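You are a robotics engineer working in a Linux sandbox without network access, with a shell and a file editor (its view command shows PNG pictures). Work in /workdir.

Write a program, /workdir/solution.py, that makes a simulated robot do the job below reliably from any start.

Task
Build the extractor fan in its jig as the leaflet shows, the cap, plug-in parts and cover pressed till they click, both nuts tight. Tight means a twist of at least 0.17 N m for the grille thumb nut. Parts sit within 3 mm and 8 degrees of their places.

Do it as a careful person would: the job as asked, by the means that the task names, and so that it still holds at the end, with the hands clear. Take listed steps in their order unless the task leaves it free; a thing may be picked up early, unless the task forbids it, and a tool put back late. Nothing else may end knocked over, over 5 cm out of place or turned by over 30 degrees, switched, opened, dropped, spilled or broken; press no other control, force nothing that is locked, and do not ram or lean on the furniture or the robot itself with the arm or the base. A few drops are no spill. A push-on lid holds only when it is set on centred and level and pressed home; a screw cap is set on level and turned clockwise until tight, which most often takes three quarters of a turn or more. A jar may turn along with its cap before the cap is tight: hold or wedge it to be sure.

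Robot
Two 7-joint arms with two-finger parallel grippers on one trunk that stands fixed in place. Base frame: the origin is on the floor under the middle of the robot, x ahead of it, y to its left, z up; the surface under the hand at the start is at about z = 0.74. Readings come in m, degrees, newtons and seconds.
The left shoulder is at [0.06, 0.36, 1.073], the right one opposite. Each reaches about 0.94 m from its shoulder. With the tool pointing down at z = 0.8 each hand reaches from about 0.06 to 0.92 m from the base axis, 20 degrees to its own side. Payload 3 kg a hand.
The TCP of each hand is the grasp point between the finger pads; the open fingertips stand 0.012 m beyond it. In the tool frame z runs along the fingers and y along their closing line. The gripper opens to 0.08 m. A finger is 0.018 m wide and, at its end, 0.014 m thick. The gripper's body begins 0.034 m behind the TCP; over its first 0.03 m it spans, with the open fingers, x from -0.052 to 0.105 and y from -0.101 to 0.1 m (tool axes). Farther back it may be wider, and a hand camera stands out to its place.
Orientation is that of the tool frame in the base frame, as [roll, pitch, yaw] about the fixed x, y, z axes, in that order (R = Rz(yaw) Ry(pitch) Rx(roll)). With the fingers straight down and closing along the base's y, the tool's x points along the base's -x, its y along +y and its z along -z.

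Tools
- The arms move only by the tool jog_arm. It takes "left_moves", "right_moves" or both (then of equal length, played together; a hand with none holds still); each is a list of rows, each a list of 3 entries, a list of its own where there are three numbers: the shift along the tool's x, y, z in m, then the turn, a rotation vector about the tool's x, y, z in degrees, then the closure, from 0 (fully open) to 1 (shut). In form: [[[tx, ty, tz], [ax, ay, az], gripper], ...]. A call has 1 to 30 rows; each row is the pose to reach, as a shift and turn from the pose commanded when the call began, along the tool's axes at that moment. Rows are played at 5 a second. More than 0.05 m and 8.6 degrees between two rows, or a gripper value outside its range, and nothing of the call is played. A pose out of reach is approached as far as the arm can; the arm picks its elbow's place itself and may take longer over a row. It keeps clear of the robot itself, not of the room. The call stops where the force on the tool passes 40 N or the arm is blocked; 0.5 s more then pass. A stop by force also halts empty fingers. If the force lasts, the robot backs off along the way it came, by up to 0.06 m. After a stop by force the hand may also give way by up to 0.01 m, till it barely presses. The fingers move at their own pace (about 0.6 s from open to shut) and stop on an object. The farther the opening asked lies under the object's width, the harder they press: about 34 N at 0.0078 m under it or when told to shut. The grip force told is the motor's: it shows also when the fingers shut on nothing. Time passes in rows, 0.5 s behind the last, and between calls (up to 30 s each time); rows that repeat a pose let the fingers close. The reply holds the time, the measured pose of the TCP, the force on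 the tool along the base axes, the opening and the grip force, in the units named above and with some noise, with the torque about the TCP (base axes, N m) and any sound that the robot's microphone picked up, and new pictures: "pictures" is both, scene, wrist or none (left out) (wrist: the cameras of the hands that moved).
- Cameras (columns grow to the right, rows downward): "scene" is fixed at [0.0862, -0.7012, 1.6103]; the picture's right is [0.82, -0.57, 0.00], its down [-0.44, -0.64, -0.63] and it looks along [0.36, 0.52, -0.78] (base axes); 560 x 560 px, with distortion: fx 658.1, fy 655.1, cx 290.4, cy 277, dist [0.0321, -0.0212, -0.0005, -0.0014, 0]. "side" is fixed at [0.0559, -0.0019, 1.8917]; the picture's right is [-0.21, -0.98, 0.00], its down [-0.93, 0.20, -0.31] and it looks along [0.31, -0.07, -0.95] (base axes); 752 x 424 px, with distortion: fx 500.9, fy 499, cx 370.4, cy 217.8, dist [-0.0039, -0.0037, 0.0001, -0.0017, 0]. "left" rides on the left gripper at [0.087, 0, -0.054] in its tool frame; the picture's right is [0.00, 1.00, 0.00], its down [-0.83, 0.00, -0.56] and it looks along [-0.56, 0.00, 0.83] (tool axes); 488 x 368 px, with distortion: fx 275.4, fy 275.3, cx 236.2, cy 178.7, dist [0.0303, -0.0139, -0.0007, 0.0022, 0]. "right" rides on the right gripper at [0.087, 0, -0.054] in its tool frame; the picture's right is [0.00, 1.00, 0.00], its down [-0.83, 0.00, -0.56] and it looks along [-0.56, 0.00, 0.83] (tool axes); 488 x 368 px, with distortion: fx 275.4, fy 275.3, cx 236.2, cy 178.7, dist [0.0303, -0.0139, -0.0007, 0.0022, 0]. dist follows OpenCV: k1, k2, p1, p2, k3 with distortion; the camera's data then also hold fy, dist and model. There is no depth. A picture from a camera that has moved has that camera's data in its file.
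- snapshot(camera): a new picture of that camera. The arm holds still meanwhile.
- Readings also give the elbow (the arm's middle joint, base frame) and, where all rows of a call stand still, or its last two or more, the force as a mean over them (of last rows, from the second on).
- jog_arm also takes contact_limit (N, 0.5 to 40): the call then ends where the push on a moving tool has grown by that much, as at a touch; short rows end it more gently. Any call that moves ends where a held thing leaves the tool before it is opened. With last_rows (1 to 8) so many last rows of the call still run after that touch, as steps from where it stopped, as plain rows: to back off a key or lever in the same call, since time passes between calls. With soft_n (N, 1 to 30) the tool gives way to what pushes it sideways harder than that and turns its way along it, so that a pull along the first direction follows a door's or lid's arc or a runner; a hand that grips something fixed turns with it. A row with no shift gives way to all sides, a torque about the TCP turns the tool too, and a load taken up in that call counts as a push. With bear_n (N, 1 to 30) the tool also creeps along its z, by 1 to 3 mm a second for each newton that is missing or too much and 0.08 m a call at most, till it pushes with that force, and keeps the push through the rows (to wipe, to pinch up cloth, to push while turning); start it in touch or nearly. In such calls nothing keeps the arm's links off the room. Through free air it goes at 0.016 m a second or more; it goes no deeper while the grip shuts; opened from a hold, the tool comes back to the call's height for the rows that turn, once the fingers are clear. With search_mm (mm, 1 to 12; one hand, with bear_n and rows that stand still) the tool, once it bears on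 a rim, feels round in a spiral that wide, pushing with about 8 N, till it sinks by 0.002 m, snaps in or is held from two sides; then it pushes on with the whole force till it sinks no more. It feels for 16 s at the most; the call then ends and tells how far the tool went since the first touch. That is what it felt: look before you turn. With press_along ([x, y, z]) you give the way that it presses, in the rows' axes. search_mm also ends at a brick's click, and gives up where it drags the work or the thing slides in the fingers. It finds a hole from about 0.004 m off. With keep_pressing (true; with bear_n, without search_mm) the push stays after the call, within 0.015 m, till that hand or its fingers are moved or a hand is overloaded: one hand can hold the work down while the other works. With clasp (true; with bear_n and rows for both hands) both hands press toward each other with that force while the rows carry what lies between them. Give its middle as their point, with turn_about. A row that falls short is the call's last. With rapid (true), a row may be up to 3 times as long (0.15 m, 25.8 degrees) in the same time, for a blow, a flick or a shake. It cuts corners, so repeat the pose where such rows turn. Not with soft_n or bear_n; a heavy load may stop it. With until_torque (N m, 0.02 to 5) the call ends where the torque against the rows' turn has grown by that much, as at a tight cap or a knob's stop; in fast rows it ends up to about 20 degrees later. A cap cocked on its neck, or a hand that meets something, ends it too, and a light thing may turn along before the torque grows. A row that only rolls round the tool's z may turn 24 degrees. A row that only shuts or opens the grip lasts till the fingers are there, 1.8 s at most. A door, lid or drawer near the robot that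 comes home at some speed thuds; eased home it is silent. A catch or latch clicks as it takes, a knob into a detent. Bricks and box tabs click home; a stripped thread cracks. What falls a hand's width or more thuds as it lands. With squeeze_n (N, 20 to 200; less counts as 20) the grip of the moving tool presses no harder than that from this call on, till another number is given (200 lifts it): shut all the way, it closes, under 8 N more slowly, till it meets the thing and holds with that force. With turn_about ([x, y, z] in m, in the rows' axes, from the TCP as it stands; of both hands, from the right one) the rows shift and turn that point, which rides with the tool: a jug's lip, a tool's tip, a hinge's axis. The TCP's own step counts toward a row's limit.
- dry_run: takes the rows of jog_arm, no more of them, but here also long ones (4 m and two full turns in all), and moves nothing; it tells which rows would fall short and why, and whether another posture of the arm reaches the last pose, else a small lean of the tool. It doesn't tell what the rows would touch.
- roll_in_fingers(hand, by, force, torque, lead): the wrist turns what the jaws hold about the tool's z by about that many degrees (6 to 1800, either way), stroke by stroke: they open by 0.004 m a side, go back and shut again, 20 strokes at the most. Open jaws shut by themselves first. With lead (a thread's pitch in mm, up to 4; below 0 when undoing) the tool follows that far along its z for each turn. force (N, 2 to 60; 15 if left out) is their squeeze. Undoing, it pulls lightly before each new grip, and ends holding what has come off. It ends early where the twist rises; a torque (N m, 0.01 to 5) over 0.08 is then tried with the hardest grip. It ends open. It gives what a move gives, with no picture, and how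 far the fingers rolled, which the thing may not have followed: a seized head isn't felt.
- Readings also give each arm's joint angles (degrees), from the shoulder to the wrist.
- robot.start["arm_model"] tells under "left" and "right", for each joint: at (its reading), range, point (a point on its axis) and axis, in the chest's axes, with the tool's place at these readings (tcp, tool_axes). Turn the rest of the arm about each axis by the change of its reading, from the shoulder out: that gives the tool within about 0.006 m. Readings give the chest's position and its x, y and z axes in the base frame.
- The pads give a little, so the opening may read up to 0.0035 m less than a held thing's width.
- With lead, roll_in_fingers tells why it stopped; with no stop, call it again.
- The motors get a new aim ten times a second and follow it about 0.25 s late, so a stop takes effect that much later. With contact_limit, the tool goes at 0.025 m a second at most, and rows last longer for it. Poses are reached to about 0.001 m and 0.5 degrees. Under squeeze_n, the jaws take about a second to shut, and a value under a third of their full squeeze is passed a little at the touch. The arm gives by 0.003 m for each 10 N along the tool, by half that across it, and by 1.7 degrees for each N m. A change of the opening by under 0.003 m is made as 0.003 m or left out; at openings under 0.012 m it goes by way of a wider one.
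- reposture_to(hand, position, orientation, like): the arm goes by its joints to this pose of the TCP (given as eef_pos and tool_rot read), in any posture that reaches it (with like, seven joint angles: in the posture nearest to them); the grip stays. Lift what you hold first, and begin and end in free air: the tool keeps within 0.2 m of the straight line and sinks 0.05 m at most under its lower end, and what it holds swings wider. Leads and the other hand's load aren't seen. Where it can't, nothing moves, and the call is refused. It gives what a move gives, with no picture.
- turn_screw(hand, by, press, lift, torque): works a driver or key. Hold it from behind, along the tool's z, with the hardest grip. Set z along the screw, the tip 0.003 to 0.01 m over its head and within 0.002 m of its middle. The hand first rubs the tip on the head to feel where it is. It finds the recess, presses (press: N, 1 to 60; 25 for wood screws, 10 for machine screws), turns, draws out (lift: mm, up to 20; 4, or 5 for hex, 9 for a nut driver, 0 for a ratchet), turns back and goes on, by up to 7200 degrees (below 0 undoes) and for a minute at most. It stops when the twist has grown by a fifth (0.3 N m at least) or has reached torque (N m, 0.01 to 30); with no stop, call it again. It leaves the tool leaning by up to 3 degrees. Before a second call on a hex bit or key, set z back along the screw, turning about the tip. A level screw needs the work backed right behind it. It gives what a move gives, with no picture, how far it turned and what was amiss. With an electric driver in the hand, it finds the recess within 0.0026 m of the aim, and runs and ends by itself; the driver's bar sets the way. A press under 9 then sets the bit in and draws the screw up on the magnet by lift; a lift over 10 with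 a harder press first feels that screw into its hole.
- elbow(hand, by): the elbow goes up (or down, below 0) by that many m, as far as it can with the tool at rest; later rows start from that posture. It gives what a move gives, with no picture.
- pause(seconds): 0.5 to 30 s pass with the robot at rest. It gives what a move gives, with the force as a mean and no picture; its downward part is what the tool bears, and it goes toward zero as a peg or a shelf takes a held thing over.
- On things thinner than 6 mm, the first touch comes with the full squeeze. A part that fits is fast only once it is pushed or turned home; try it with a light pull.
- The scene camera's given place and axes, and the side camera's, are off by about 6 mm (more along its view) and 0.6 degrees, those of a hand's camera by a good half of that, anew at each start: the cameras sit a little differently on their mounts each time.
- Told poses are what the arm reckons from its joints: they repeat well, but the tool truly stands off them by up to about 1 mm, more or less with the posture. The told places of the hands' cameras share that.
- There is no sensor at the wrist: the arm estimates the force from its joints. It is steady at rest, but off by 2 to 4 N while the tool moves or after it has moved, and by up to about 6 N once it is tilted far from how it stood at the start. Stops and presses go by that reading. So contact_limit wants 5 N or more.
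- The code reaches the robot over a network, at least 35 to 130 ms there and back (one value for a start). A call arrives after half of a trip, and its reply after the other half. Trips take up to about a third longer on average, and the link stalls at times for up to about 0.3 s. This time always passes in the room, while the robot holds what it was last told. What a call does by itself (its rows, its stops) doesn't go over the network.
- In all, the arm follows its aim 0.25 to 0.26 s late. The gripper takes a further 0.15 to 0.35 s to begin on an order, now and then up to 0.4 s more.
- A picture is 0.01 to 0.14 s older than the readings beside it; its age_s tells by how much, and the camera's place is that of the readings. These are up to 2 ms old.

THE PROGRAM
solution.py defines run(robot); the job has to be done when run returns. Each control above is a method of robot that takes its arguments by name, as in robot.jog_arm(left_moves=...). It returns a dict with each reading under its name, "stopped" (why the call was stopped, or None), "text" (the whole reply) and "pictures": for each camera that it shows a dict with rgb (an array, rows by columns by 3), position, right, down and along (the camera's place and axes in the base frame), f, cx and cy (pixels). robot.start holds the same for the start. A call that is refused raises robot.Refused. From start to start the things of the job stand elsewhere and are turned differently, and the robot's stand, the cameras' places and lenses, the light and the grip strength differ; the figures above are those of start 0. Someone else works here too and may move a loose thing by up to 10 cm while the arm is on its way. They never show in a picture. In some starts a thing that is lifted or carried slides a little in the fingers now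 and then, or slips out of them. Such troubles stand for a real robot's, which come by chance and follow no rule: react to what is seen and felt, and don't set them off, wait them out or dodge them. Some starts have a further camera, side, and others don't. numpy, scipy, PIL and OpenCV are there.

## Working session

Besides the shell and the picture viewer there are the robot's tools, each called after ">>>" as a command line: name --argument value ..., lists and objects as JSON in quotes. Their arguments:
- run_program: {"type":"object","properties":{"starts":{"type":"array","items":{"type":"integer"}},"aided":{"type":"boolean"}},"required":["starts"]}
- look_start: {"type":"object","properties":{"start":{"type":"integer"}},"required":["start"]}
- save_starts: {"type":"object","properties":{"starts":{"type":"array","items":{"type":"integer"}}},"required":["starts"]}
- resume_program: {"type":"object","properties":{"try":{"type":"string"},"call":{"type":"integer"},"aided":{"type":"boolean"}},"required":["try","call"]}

Start 0 reads:
clock: 0.0
left_eef_pos: [0.5813, 0.1316, 1.1207]
left_tool_rot: [-180.0, 0.0, -180.0]
left_ft_force: [0.0, 0.0, 0.0]
left_torque: [0.0, 0.0, 0.0]
left_width: 0.0799
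left_finger_force: 0.0
left_joint angles: [18.4, 1.9, 5.4, 108.9, -0.2, 69.3, 23.8]
left_elbow: [0.145, 0.324, 1.386]
right_eef_pos: [0.522, -0.3214, 1.081]
right_tool_rot: [-180.0, 0.1, 180.0]
right_ft_force: [0.0, 0.0, 0.0]
right_torque: [0.0, 0.0, 0.0]
right_width: 0.0799
right_finger_force: 0.1
right_joint angles: [0.9, -14.9, 3.7, 133.5, 1.1, 61.3, 3.9]
right_elbow: [0.0581, -0.3551, 1.4]
chest position: [0.0003, 0.0, 1.073]
chest axes: [[1.0, 0.0, 0.0], [0.0, 1.0, 0.0], [0.0, 0.0, 1.0]]
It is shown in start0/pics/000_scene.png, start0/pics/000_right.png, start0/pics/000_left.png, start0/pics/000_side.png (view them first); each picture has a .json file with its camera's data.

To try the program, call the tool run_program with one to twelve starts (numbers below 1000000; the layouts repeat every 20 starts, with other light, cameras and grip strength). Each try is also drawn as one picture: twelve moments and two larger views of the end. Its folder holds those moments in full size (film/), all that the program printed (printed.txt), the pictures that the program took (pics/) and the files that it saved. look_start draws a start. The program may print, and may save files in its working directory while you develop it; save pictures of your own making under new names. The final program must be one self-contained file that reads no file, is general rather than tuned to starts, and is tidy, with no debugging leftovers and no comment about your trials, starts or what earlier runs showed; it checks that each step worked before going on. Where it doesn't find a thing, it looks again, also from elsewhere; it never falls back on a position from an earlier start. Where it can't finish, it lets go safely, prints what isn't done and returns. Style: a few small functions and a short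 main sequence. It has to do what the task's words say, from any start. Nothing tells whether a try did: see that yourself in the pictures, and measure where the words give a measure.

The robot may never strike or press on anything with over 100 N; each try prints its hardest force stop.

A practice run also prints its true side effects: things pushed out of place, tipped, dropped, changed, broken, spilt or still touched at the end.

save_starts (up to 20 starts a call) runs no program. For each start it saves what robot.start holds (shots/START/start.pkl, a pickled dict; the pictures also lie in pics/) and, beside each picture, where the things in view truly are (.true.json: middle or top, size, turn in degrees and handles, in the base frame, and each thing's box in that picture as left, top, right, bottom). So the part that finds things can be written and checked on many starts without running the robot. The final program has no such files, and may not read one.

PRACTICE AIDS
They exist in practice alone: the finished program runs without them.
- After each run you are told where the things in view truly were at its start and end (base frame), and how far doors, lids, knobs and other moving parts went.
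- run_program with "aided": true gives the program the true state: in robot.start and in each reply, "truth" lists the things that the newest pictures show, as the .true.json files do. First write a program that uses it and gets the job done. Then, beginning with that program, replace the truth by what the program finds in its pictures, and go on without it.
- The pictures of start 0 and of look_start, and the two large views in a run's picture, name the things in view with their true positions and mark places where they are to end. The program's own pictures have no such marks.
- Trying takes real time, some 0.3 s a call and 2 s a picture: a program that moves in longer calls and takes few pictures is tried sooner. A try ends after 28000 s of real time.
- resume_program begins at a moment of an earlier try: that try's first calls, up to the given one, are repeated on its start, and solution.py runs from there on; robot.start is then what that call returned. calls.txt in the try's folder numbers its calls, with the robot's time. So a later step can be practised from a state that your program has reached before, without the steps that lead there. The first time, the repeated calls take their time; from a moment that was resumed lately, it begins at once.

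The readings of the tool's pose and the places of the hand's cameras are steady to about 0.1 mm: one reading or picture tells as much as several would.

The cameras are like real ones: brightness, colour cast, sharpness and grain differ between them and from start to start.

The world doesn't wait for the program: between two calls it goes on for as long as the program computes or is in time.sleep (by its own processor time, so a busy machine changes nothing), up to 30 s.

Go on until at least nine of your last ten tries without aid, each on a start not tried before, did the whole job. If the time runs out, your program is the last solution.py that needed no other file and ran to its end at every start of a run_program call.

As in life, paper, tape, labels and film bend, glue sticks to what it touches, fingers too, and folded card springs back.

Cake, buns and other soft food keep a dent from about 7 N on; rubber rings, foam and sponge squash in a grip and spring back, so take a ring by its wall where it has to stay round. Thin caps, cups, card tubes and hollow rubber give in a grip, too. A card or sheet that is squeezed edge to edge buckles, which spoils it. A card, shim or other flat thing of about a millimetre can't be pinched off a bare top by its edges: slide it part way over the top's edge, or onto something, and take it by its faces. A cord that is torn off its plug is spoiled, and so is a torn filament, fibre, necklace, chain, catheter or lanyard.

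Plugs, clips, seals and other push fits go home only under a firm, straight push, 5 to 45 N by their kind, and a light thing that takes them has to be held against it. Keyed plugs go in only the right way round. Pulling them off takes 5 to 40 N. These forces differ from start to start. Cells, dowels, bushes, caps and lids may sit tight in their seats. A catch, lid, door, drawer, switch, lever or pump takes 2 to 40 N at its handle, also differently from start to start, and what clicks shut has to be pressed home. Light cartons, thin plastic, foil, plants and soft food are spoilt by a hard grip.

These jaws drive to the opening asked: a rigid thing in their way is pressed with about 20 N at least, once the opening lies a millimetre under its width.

```bash
cd /workdir; ls -laR . | head -100; nproc; free -g; python3 -c "import cv2, numpy, scipy; print(cv2.__version__, numpy.__version__, scipy.__version__)"
```

```text
.:
total 16
drwxr-xr-x  4 agent agent 4096 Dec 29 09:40 .
drwxr-xr-x 22 root  root  4096 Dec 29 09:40 ..
drwxr-xr-x  2 agent agent 4096 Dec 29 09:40 pics
drwxr-xr-x  3 agent agent 4096 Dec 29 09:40 start0

./pics:
total 8
drwxr-xr-x 2 agent agent 4096 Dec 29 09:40 .
drwxr-xr-x 4 agent agent 4096 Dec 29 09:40 ..

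./start0:
total 12
drwxr-xr-x 3 agent agent 4096 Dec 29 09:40 .
drwxr-xr-x 4 agent agent 4096 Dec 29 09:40 ..
drwxr-xr-x 2 agent agent 4096 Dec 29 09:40 pics

./start0/pics:
total 1520
drwxr-xr-x 2 agent agent   4096 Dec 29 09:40 .
drwxr-xr-x 3 agent agent   4096 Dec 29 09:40 ..
-rw-r--r-- 1 agent agent    273 Jan  1  1970 000_left.json
-rw-r--r-- 1 agent agent 228158 Jan  1  1970 000_left.png
-rw-r--r-- 1 agent agent    274 Jan  1  1970 000_right.json
-rw-r--r-- 1 agent agent 297200 Jan  1  1970 000_right.png
-rw-r--r-- 1 agent agent    279 Jan  1  1970 000_scene.json
-rw-r--r-- 1 agent agent 498982 Jan  1  1970 000_scene.png
-rw-r--r-- 1 agent agent    276 Jan  1  1970 000_side.json
-rw-r--r-- 1 agent agent 501732 Jan  1  1970 000_side.png
2
               total        used        free      shared  buff/cache   available
Mem:               3           0           3           0           0           3
Swap:              0           0           0
4.12.0 2.3.5 1.16.1
```

View /workdir/start0/pics/000_scene.png

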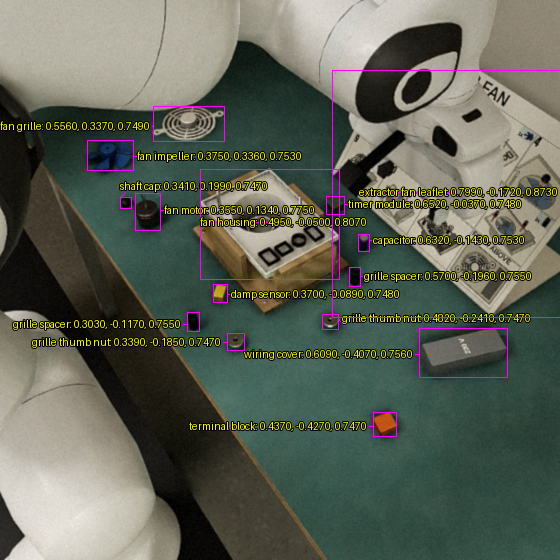

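View /workdir/start0/pics/000_right.png

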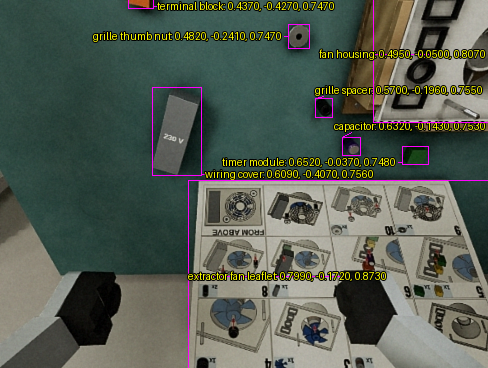

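View /workdir/start0/pics/000_left.png

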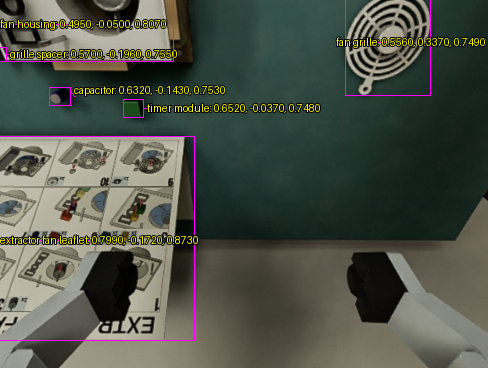

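View /workdir/start0/pics/000_side.png

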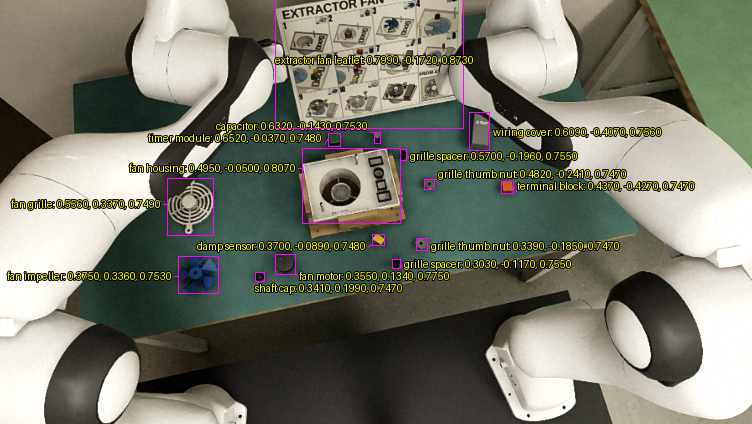

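>>> save_starts --starts '[0,1,2,3,4,5,6,7,8,9,10,11,12,13,14,15,16,17,18,19]'

```text
shots/0: start.pkl, pics/000_scene.true.json, pics/000_right.true.json, pics/000_left.true.json, pics/000_side.true.json
shots/1: start.pkl, pics/000_scene.true.json, pics/000_right.true.json, pics/000_left.true.json, pics/000_side.true.json
shots/2: start.pkl, pics/000_scene.true.json, pics/000_right.true.json, pics/000_left.true.json, pics/000_side.true.json
shots/3: start.pkl, pics/000_scene.true.json, pics/000_right.true.json, pics/000_left.true.json, pics/000_side.true.json
shots/4: start.pkl, pics/000_scene.true.json, pics/000_right.true.json, pics/000_left.true.json, pics/000_side.true.json
shots/5: start.pkl, pics/000_scene.true.json, pics/000_right.true.json, pics/000_left.true.json, pics/000_side.true.json
shots/6: start.pkl, pics/000_scene.true.json, pics/000_right.true.json, pics/000_left.true.json, pics/000_side.true.json
shots/7: start.pkl, pics/000_scene.true.json, pics/000_right.true.json, pics/000_left.true.json, pics/000_side.true.json
shots/8: start.pkl, pics/000_scene.true.json, pics/000_right.true.json, pics/000_left.true.json, pics/000_side.true.json
shots/9: start.pkl, pics/000_scene.true.json, pics/000_right.true.json, pics/000_left.true.json, pics/000_side.true.json
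shots/10: start.pkl, pics/000_scene.true.json, pics/000_right.true.json, pics/000_left.true.json, pics/000_side.true.json
shots/11: start.pkl, pics/000_scene.true.json, pics/000_right.true.json, pics/000_left.true.json, pics/000_side.true.json
shots/12: start.pkl, pics/000_scene.true.json, pics/000_right.true.json, pics/000_left.true.json, pics/000_side.true.json
shots/13: start.pkl, pics/000_scene.true.json, pics/000_right.true.json, pics/000_left.true.json, pics/000_side.true.json
shots/14: start.pkl, pics/000_scene.true.json, pics/000_right.true.json, pics/000_left.true.json, pics/000_side.true.json
shots/15: start.pkl, pics/000_scene.true.json, pics/000_right.true.json, pics/000_left.true.json, pics/000_side.true.json
shots/16: start.pkl, pics/000_scene.true.json, pics/000_right.true.json, pics/000_left.true.json, pics/000_side.true.json
shots/17: start.pkl, pics/000_scene.true.json, pics/000_right.true.json, pics/000_left.true.json, pics/000_side.true.json
shots/18: start.pkl, pics/000_scene.true.json, pics/000_right.true.json, pics/000_left.true.json, pics/000_side.true.json
shots/19: start.pkl, pics/000_scene.true.json, pics/000_right.true.json, pics/000_left.true.json, pics/000_side.true.json
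```

```bash
cd /workdir; cat start0/pics/*.json; ls -R shots | head -40
```

```text
{"position": [0.4954, 0.1318, 1.1737], "right": [0.0005, 1.0, 0.0016], "down": [0.8271, -0.0013, 0.5622], "along": [0.5622, 0.001, -0.8271], "f": 275.4, "cx": 236.2, "cy": 178.7, "fy": 275.3, "dist": [0.0303, -0.0139, -0.0007, 0.0022, 0], "model": "radial", "age_s": 0.041}{"position": [0.4347, -0.3217, 1.1347], "right": [0.0008, 1.0, 0.0018], "down": [0.8264, -0.0017, 0.5629], "along": [0.5629, 0.0011, -0.8264], "f": 275.4, "cx": 236.2, "cy": 178.7, "fy": 275.3, "dist": [0.0303, -0.0139, -0.0007, 0.0022, 0], "model": "radial", "age_s": 0.04}{"position": [0.0862, -0.7012, 1.6103], "right": [0.8207, -0.5714, 0.0], "down": [-0.4439, -0.6376, -0.6296], "along": [0.3597, 0.5167, -0.7769], "f": 658.1, "cx": 290.4, "cy": 277.0, "fy": 655.1, "dist": [0.0321, -0.0212, -0.0005, -0.0014, 0], "model": "radial", "age_s": 0.024}{"position": [0.0559, -0.0019, 1.8917], "right": [-0.2116, -0.9774, 0.0], "down": [-0.9285, 0.201, -0.3121], "along": [0.3051, -0.066, -0.95], "f": 500.9, "cx": 370.4, "cy": 217.8, "fy": 499.0, "dist": [-0.0039, -0.0037, 0.0001, -0.0017, 0], "model": "radial", "age_s": 0.047}shots:
0
1
10
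11
12
13
14
15
16
17
18
19
2
3
4
5
6
7
8
9

shots/0:
pics
start.pkl

shots/0/pics:
000_left.json
000_left.png
000_left.true.json
000_right.json
000_right.png
000_right.true.json
000_scene.json
000_scene.png
000_scene.true.json
000_side.json
000_side.png
000_side.true.json
```

```bash
cd /workdir; cat shots/0/pics/000_side.true.json; echo; python3 -c "
import pickle
s=pickle.load(open('shots/0/start.pkl','rb'))
for k,v in s.items():
    if k=='pictures':
        for c,p in v.items(): print(c,{a:(b if a!='rgb' else b.shape) for a,b in p.items()})
    else: print(k,':',v)
"; ls shots/*/pics/*side.png
```

```text
{"time_s": 0.0, "things": [{"name": "fan motor", "centre": [0.355, 0.134, 0.775], "size": [0.041, 0.041, 0.07], "yaw": 116.0, "tilt": 0, "foot_top_z": [0.74, 0.81], "box": [275, 254, 295, 274]}, {"name": "fan impeller", "centre": [0.375, 0.336, 0.753], "size": [0.089, 0.089, 0.025], "yaw": -141.0, "tilt": 0, "foot_top_z": [0.74, 0.765], "box": [178, 256, 218, 293]}, {"name": "capacitor", "centre": [0.632, -0.143, 0.753], "size": [0.018, 0.018, 0.027], "yaw": -119.0, "tilt": 0, "foot_top_z": [0.74, 0.767], "box": [374, 132, 380, 143]}, {"name": "grille spacer", "centre": [0.303, -0.117, 0.755], "size": [0.015, 0.015, 0.03], "yaw": -3.0, "tilt": 0, "foot_top_z": [0.74, 0.77], "box": [392, 259, 400, 268]}, {"name": "grille spacer", "centre": [0.57, -0.196, 0.755], "size": [0.015, 0.015, 0.03], "yaw": 55.0, "tilt": 0, "foot_top_z": [0.74, 0.77], "box": [400, 149, 406, 160]}, {"name": "fan grille", "centre": [0.556, 0.337, 0.749], "size": [0.115, 0.115, 0.018], "yaw": -54.0, "tilt": 0, "foot_top_z": [0.74, 0.758], "box": [167, 178, 213, 235]}, {"name": "shaft cap", "centre": [0.341, 0.199, 0.747], "size": [0.02, 0.02, 0.014], "yaw": 57.0, "tilt": 0, "foot_top_z": [0.74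, 0.754], "box": [255, 272, 264, 281]}, {"name": "timer module", "centre": [0.652, -0.037, 0.748], "size": [0.024, 0.016, 0.024], "yaw": 90.0, "tilt": 90, "foot_top_z": [0.74, 0.756], "box": [328, 133, 340, 146]}, {"name": "damp sensor", "centre": [0.37, -0.089, 0.748], "size": [0.016, 0.016, 0.024], "yaw": -136.0, "tilt": 90, "foot_top_z": [0.74, 0.756], "box": [372, 234, 384, 245]}, {"name": "terminal block", "centre": [0.437, -0.427, 0.747], "size": [0.026, 0.014, 0.024], "yaw": 168.0, "tilt": 90, "foot_top_z": [0.74, 0.754], "box": [501, 181, 513, 193]}, {"name": "wiring cover", "centre": [0.609, -0.407, 0.756], "size": [0.04, 0.12, 0.032], "yaw": 69.0, "tilt": 0, "foot_top_z": [0.74, 0.772], "box": [469, 112, 489, 150]}, {"name": "grille thumb nut", "centre": [0.482, -0.241, 0.747], "size": [0.024, 0.024, 0.014], "yaw": -77.0, "tilt": 0, "foot_top_z": [0.74, 0.754], "box": [424, 179, 434, 189]}, {"name": "grille thumb nut", "centre": [0.339, -0.185, 0.747], "size": [0.024, 0.024, 0.014], "yaw": 18.0, "tilt": 0, "foot_top_z": [0.74, 0.754], "box": [416, 238, 427, 250]}, {"name": "fan housing", "centre": [0.495, -0.05, 0.807], "size": [0.2, 0.144, 0.111], "yaw": -90.0, "tilt": 0, "foot_top_z": [0.752, 0.863], "box": [302, 148, 400, 223]}, {"name": "extractor fan leaflet", "centre": [0.799, -0.172, 0.873], "size": [0.42, 0.193, 0.265], "yaw": -90.0, "tilt": 0, "foot_top_z": [0.74, 1.005], "box": [275, -3, 463, 128]}]}
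stopped : None
text : clock: 0.0
left_eef_pos: [0.5813, 0.1316, 1.1207]
left_tool_rot: [-180.0, 0.0, -180.0]
left_ft_force: [0.0, 0.0, 0.0]
left_torque: [0.0, 0.0, 0.0]
left_width: 0.0799
left_finger_force: 0.0
left_joint angles: [18.4, 1.9, 5.4, 108.9, -0.2, 69.3, 23.8]
left_elbow: [0.145, 0.324, 1.386]
right_eef_pos: [0.522, -0.3214, 1.081]
right_tool_rot: [-180.0, 0.1, 180.0]
right_ft_force: [0.0, 0.0, 0.0]
right_torque: [0.0, 0.0, 0.0]
right_width: 0.0799
right_finger_force: 0.1
right_joint angles: [0.9, -14.9, 3.7, 133.5, 1.1, 61.3, 3.9]
right_elbow: [0.0581, -0.3551, 1.4]
chest position: [0.0003, 0.0, 1.073]
chest axes: [[1.0, 0.0, 0.0], [0.0, 1.0, 0.0], [0.0, 0.0, 1.0]]
clock : 0.0
left_eef_pos : [0.5813, 0.1316, 1.1207]
left_tool_rot : [-180.0, 0.0, -180.0]
left_ft_force : [0.0, 0.0, 0.0]
left_torque : [0.0, 0.0, 0.0]
left_width : 0.0799
left_finger_force : 0.0
left_joint angles : [18.4, 1.9, 5.4, 108.9, -0.2, 69.3, 23.8]
left_elbow : [0.145, 0.324, 1.386]
right_eef_pos : [0.522, -0.3214, 1.081]
right_tool_rot : [-180.0, 0.1, 180.0]
right_ft_force : [0.0, 0.0, 0.0]
right_torque : [0.0, 0.0, 0.0]
right_width : 0.0799
right_finger_force : 0.1
right_joint angles : [0.9, -14.9, 3.7, 133.5, 1.1, 61.3, 3.9]
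right_elbow : [0.0581, -0.3551, 1.4]
chest position : [0.0003, 0.0, 1.073]
chest axes : [[1.0, 0.0, 0.0], [0.0, 1.0, 0.0], [0.0, 0.0, 1.0]]
scene {'position': array([ 0.0862, -0.7012,  1.6103]), 'right': array([ 0.8207, -0.5714,  0.    ]), 'down': array([-0.4439, -0.6376, -0.6296]), 'along': array([ 0.3597,  0.5167, -0.7769]), 'f': 658.1, 'cx': 290.4, 'cy': 277.0, 'fy': 655.1, 'dist': array([ 0.0321, -0.0212, -0.0005, -0.0014,  0.    ]), 'model': 'radial', 'age_s': 0.024, 'rgb': (560, 560, 3)}
right {'position': array([ 0.4347, -0.3217,  1.1347]), 'right': array([8.0e-04, 1.0e+00, 1.8e-03]), 'down': array([ 0.8264, -0.0017,  0.5629]), 'along': array([ 0.5629,  0.0011, -0.8264]), 'f': 275.4, 'cx': 236.2, 'cy': 178.7, 'fy': 275.3, 'dist': array([ 0.0303, -0.0139, -0.0007,  0.0022,  0.    ]), 'model': 'radial', 'age_s': 0.04, 'rgb': (368, 488, 3)}
left {'position': array([0.4954, 0.1318, 1.1737]), 'right': array([5.0e-04, 1.0e+00, 1.6e-03]), 'down': array([ 0.8271, -0.0013,  0.5622]), 'along': array([ 0.5622,  0.001 , -0.8271]), 'f': 275.4, 'cx': 236.2, 'cy': 178.7, 'fy': 275.3, 'dist': array([ 0.0303, -0.0139, -0.0007,  0.0022,  0.    ]), 'model': 'radial', 'age_s': 0.041, 'rgb': (368, 488, 3)}
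side {'position': array([ 0.0559, -0.0019,  1.8917]), 'right': array([-0.2116, -0.9774,  0.    ]), 'down': array([-0.9285,  0.201 , -0.3121]), 'along': array([ 0.3051, -0.066 , -0.95  ]), 'f': 500.9, 'cx': 370.4, 'cy': 217.8, 'fy': 499.0, 'dist': array([-0.0039, -0.0037,  0.0001, -0.0017,  0.    ]), 'model': 'radial', 'age_s': 0.047, 'rgb': (424, 752, 3)}
arm_model : {'left': {'at': [18.37, 1.85, 5.37, 108.86, -0.19, 69.3, 23.81], 'range': [[-164.0, 164.0], [-99.0, 99.0], [-164.0, 164.0], [6.0, 174.0], [-164.0, 164.0], [-33.0, 179.0], [-209.0, 119.0]], 'point': [[0.06, 0.36, 0.0], [0.06, 0.36, 0.0], [0.0697, 0.3568, 0.3158], [0.1452, 0.3236, 0.3132], [0.5006, 0.1671, 0.2546], [0.5006, 0.1671, 0.2546], [0.5811, 0.1315, 0.1476]], 'axis': [[0.0, 0.0, -1.0], [0.3151, 0.949, 0.0], [-0.0307, 0.0102, -0.9995], [0.4026, 0.9154, -0.003], [-0.8558, 0.3776, 0.3535], [0.4037, 0.9149, 0.0001], [-0.0001, -0.0001, 1.0]], 'slides': [False, False, False, False, False, False, False], 'tcp': [0.5811, 0.1316, 0.0476], 'tool_axes': [[-1.0, 0.0, -0.0001], [0.0, 1.0, 0.0001], [0.0001, 0.0001, -1.0]]}, 'right': {'at': [0.87, -14.88, 3.67, 133.48, 1.11, 61.32, 3.92], 'range': [[-164.0, 164.0], [-99.0, 99.0], [-164.0, 164.0], [6.0, 174.0], [-164.0, 164.0], [-33.0, 179.0], [-209.0, 119.0]], 'point': [[0.06, -0.36, 0.0], [0.06, -0.36, 0.0], [-0.0211, -0.3612, 0.3054], [0.0583, -0.3547, 0.3265], [0.4339, -0.3275, 0.215], [0.4339, -0.3275, 0.215], [0.5218, -0.3215, 0.108]], 'axis': [[0.0, 0.0, 1.0], [-0.0152, 0.9999, 0.0], [-0.2568, -0.0039, 0.9665], [-0.0771, 0.9969, -0.0165], [0.8757, 0.0598, -0.4791], [-0.0679, 0.9977, 0.0005], [0.0009, 0.0005, -1.0]], 'slides': [False, False, False, False, False, False, False], 'tcp': [0.5219, -0.3214, 0.008], 'tool_axes': [[-1.0, 0.0005, -0.0009], [0.0005, 1.0,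 0.0005], [0.0009, 0.0005, -1.0]]}}
shots/0/pics/000_side.png
shots/1/pics/000_side.png
shots/10/pics/000_side.png
shots/11/pics/000_side.png
shots/12/pics/000_side.png
shots/13/pics/000_side.png
shots/14/pics/000_side.png
shots/15/pics/000_side.png
shots/16/pics/000_side.png
shots/17/pics/000_side.png
shots/18/pics/000_side.png
shots/19/pics/000_side.png
shots/2/pics/000_side.png
shots/3/pics/000_side.png
shots/4/pics/000_side.png
shots/5/pics/000_side.png
shots/6/pics/000_side.png
shots/7/pics/000_side.png
shots/8/pics/000_side.png
shots/9/pics/000_side.png
```

```bash
cd /workdir; mkdir -p dev/v; python3 -c "
from PIL import Image
import numpy as np
for cam,cols,rng in (('scene',4,range(0,12)),('side',3,range(0,12))):
    ims=[Image.open(f'shots/{i}/pics/000_{cam}.png') for i in rng]
    w=max(i.width for i in ims);h=max(i.height for i in ims)
    M=Image.new('RGB',(w*cols,h*((len(ims)+cols-1)//cols)))
    for k,i in enumerate(ims): M.paste(i,((k%cols)*w,(k//cols)*h))
    M.save(f'dev/v/m_{cam}.png'); print(M.size)
import pickle,json
for i in range(20):
    s=pickle.load(open(f'shots/{i}/start.pkl','rb'))
    print(i,s['left_eef_pos'],s['right_eef_pos'],s['chest position'],{c:(p['rgb'].shape[:2],p['f'],np.round(p['position'],2).tolist()) for c,p in s['pictures'].items()})
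"
```

```text
(2240, 1680)
(2256, 1696)
0 [0.5813, 0.1316, 1.1207] [0.522, -0.3214, 1.081] [0.0003, 0.0, 1.073] {'scene': ((560, 560), 658.1, [0.09, -0.7, 1.61]), 'right': ((368, 488), 275.4, [0.43, -0.32, 1.13]), 'left': ((368, 488), 275.4, [0.5, 0.13, 1.17]), 'side': ((424, 752), 500.9, [0.06, -0.0, 1.89])}
1 [0.615, 0.1302, 1.1374] [0.4954, -0.3072, 1.0956] [0.0, -0.0, 1.0731] {'scene': ((560, 560), 611.2, [0.24, 0.65, 1.56]), 'right': ((368, 488), 275.4, [0.41, -0.31, 1.15]), 'left': ((368, 488), 275.4, [0.53, 0.13, 1.19]), 'side': ((424, 752), 442.9, [0.76, -0.58, 1.56])}
2 [0.4992, 0.2169, 1.0636] [0.5274, -0.2294, 1.0865] [0.0, -0.0001, 1.0731] {'scene': ((560, 560), 572.2, [0.86, 0.55, 1.47]), 'right': ((368, 488), 275.4, [0.44, -0.23, 1.14]), 'left': ((368, 488), 275.4, [0.41, 0.22, 1.12]), 'side': ((424, 752), 456.1, [0.15, -0.07, 1.77])}
3 [0.4685, 0.2456, 1.0405] [0.6418, -0.256, 1.0862] [-0.0, -0.0001, 1.073] {'scene': ((560, 560), 485.5, [0.25, -0.66, 1.46]), 'right': ((368, 488), 275.4, [0.56, -0.26, 1.14]), 'left': ((368, 488), 275.4, [0.38, 0.25, 1.09]), 'side': ((424, 752), 522.2, [0.75, 0.79, 1.46])}
4 [0.553, 0.2733, 1.1305] [0.6608, -0.2107, 1.1022] [-0.0001, -0.0, 1.0729] {'scene': ((560, 560), 624.2, [0.41, 0.96, 1.42]), 'right': ((368, 488), 275.4, [0.57, -0.21, 1.16]), 'left': ((368, 488), 275.4, [0.47, 0.27, 1.18]), 'side': ((424, 752), 579.3, [0.33, -0.91, 1.6])}
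5 [0.6378, 0.1757, 1.0436] [0.5251, -0.2349, 1.0505] [-0.0001, 0.0, 1.0727] {'scene': ((560, 560), 699.6, [0.04, 0.69, 1.47]), 'right': ((368, 488), 275.4, [0.44, -0.23, 1.1]), 'left': ((368, 488), 275.4, [0.55, 0.18, 1.1]), 'side': ((424, 752), 579.3, [-0.06, -0.64, 1.47])}
6 [0.5918, 0.3183, 1.136] [0.586, -0.2726, 1.0867] [0.0001, 0.0002, 1.073] {'scene': ((560, 560), 664.7, [0.04, 0.69, 1.44]), 'right': ((368, 488), 275.4, [0.5, -0.27, 1.14]), 'left': ((368, 488), 275.4, [0.5, 0.32, 1.19]), 'side': ((424, 752), 472.2, [0.04, -0.69, 1.44])}
7 [0.635, 0.1791, 1.0791] [0.5887, -0.2743, 1.0784] [-0.0001, -0.0, 1.0731] {'scene': ((560, 560), 662.1, [0.05, -0.77, 1.43]), 'right': ((368, 488), 275.4, [0.5, -0.28, 1.13]), 'left': ((368, 488), 275.4, [0.55, 0.18, 1.13]), 'side': ((424, 752), 454.7, [0.33, 0.85, 1.43])}
8 [0.4736, 0.2216, 1.1126] [0.4896, -0.2054, 1.0868] [0.0001, 0.0001, 1.073] {'scene': ((560, 560), 627.4, [-0.02, 0.69, 1.52]), 'right': ((368, 488), 275.4, [0.4, -0.21, 1.14]), 'left': ((368, 488), 275.4, [0.39, 0.22, 1.17]), 'side': ((424, 752), 516.0, [0.84, 0.69, 1.52])}
9 [0.5073, 0.1576, 1.1202] [0.5529, -0.3062, 1.048] [0.0001, -0.0002, 1.0729] {'scene': ((560, 560), 515.9, [0.79, -0.54, 1.74]), 'right': ((368, 488), 275.4, [0.47, -0.31, 1.1]), 'left': ((368, 488), 275.4, [0.42, 0.16, 1.17]), 'side': ((424, 752), 513.3, [0.25, 0.02, 1.93])}
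10 [0.6748, 0.1138, 1.108] [0.584, -0.3353, 1.0333] [-0.0, 0.0002, 1.073] {'scene': ((560, 560), 712.1, [0.44, 0.58, 1.67]), 'right': ((368, 488), 275.4, [0.5, -0.34, 1.09]), 'left': ((368, 488), 275.4, [0.59, 0.11, 1.16]), 'side': ((424, 752), 431.9, [0.13, 0.03, 1.83])}
11 [0.6299, 0.2186, 1.0608] [0.5667, -0.2993, 1.1298] [0.0001, -0.0002, 1.073] {'scene': ((560, 560), 560.1, [0.02, -0.66, 1.45]), 'right': ((368, 488), 275.4, [0.48, -0.3, 1.18]), 'left': ((368, 488), 275.4, [0.54, 0.22, 1.11]), 'side': ((424, 752), 579.3, [0.16, -1.38, 1.88])}
12 [0.4063, 0.0558, 1.0953] [0.4663, -0.377, 1.121] [0.0002, 0.0, 1.0731] {'scene': ((560, 560), 561.7, [0.11, -0.68, 1.48]), 'right': ((368, 488), 275.4, [0.38, -0.38, 1.18]), 'left': ((368, 488), 275.4, [0.32, 0.06, 1.15]), 'side': ((424, 752), 441.7, [0.92, -0.65, 1.48])}
13 [0.5549, 0.1626, 1.0908] [0.5066, -0.3109, 1.071] [0.0002, 0.0, 1.073] {'scene': ((560, 560), 763.3, [-0.12, -0.9, 1.67]), 'right': ((368, 488), 275.4, [0.42, -0.31, 1.12]), 'left': ((368, 488), 275.4, [0.47, 0.16, 1.14]), 'side': ((424, 752), 404.6, [0.23, 0.74, 1.47])}
14 [0.6006, 0.229, 1.1381] [0.5475, -0.2641, 1.083] [0.0, 0.0, 1.0731] {'scene': ((560, 560), 556.8, [0.47, -0.74, 1.42]), 'right': ((368, 488), 275.4, [0.46, -0.26, 1.14]), 'left': ((368, 488), 275.4, [0.51, 0.23, 1.19]), 'side': ((424, 752), 434.4, [0.19, 0.6, 1.56])}
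15 [0.6068, 0.1168, 1.1181] [0.3902, -0.3852, 1.0474] [-0.0, -0.0001, 1.0731] {'scene': ((560, 560), 575.2, [0.59, -0.68, 1.63]), 'right': ((368, 488), 275.4, [0.3, -0.38, 1.1]), 'left': ((368, 488), 275.4, [0.52, 0.12, 1.17]), 'side': ((424, 752), 579.3, [-0.16, -1.03, 2.18])}
16 [0.5141, 0.1201, 1.0929] [0.4568, -0.2512, 1.0855] [-0.0001, -0.0, 1.0731] {'scene': ((560, 560), 680.5, [0.03, -0.96, 1.78]), 'right': ((368, 488), 275.4, [0.37, -0.25, 1.14]), 'left': ((368, 488), 275.4, [0.43, 0.12, 1.15]), 'side': ((424, 752), 533.2, [0.26, 0.79, 1.57])}
17 [0.4079, 0.0394, 1.0783] [0.5283, -0.4385, 1.0491] [0.0, -0.0, 1.0729] {'scene': ((560, 560), 621.7, [0.54, 0.48, 1.7]), 'right': ((368, 488), 275.4, [0.44, -0.44, 1.1]), 'left': ((368, 488), 275.4, [0.32, 0.04, 1.13]), 'side': ((424, 752), 579.3, [0.04, 0.19, 2.14])}
18 [0.6084, 0.2891, 1.076] [0.5402, -0.1406, 1.0328] [-0.0, -0.0001, 1.0731] {'scene': ((560, 560), 763.3, [0.14, 1.1, 1.6]), 'right': ((368, 488), 275.4, [0.45, -0.14, 1.09]), 'left': ((368, 488), 275.4, [0.52, 0.29, 1.13]), 'side': ((424, 752), 474.0, [0.07, -0.68, 1.42])}
19 [0.6211, 0.2561, 1.0877] [0.5277, -0.2586, 1.1075] [-0.0, 0.0001, 1.0729] {'scene': ((560, 560), 612.9, [0.8, -0.56, 1.65]), 'right': ((368, 488), 275.4, [0.44, -0.26, 1.16]), 'left': ((368, 488), 275.4, [0.54, 0.26, 1.14]), 'side': ((424, 752), 495.0, [0.17, 0.01, 1.82])}
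```

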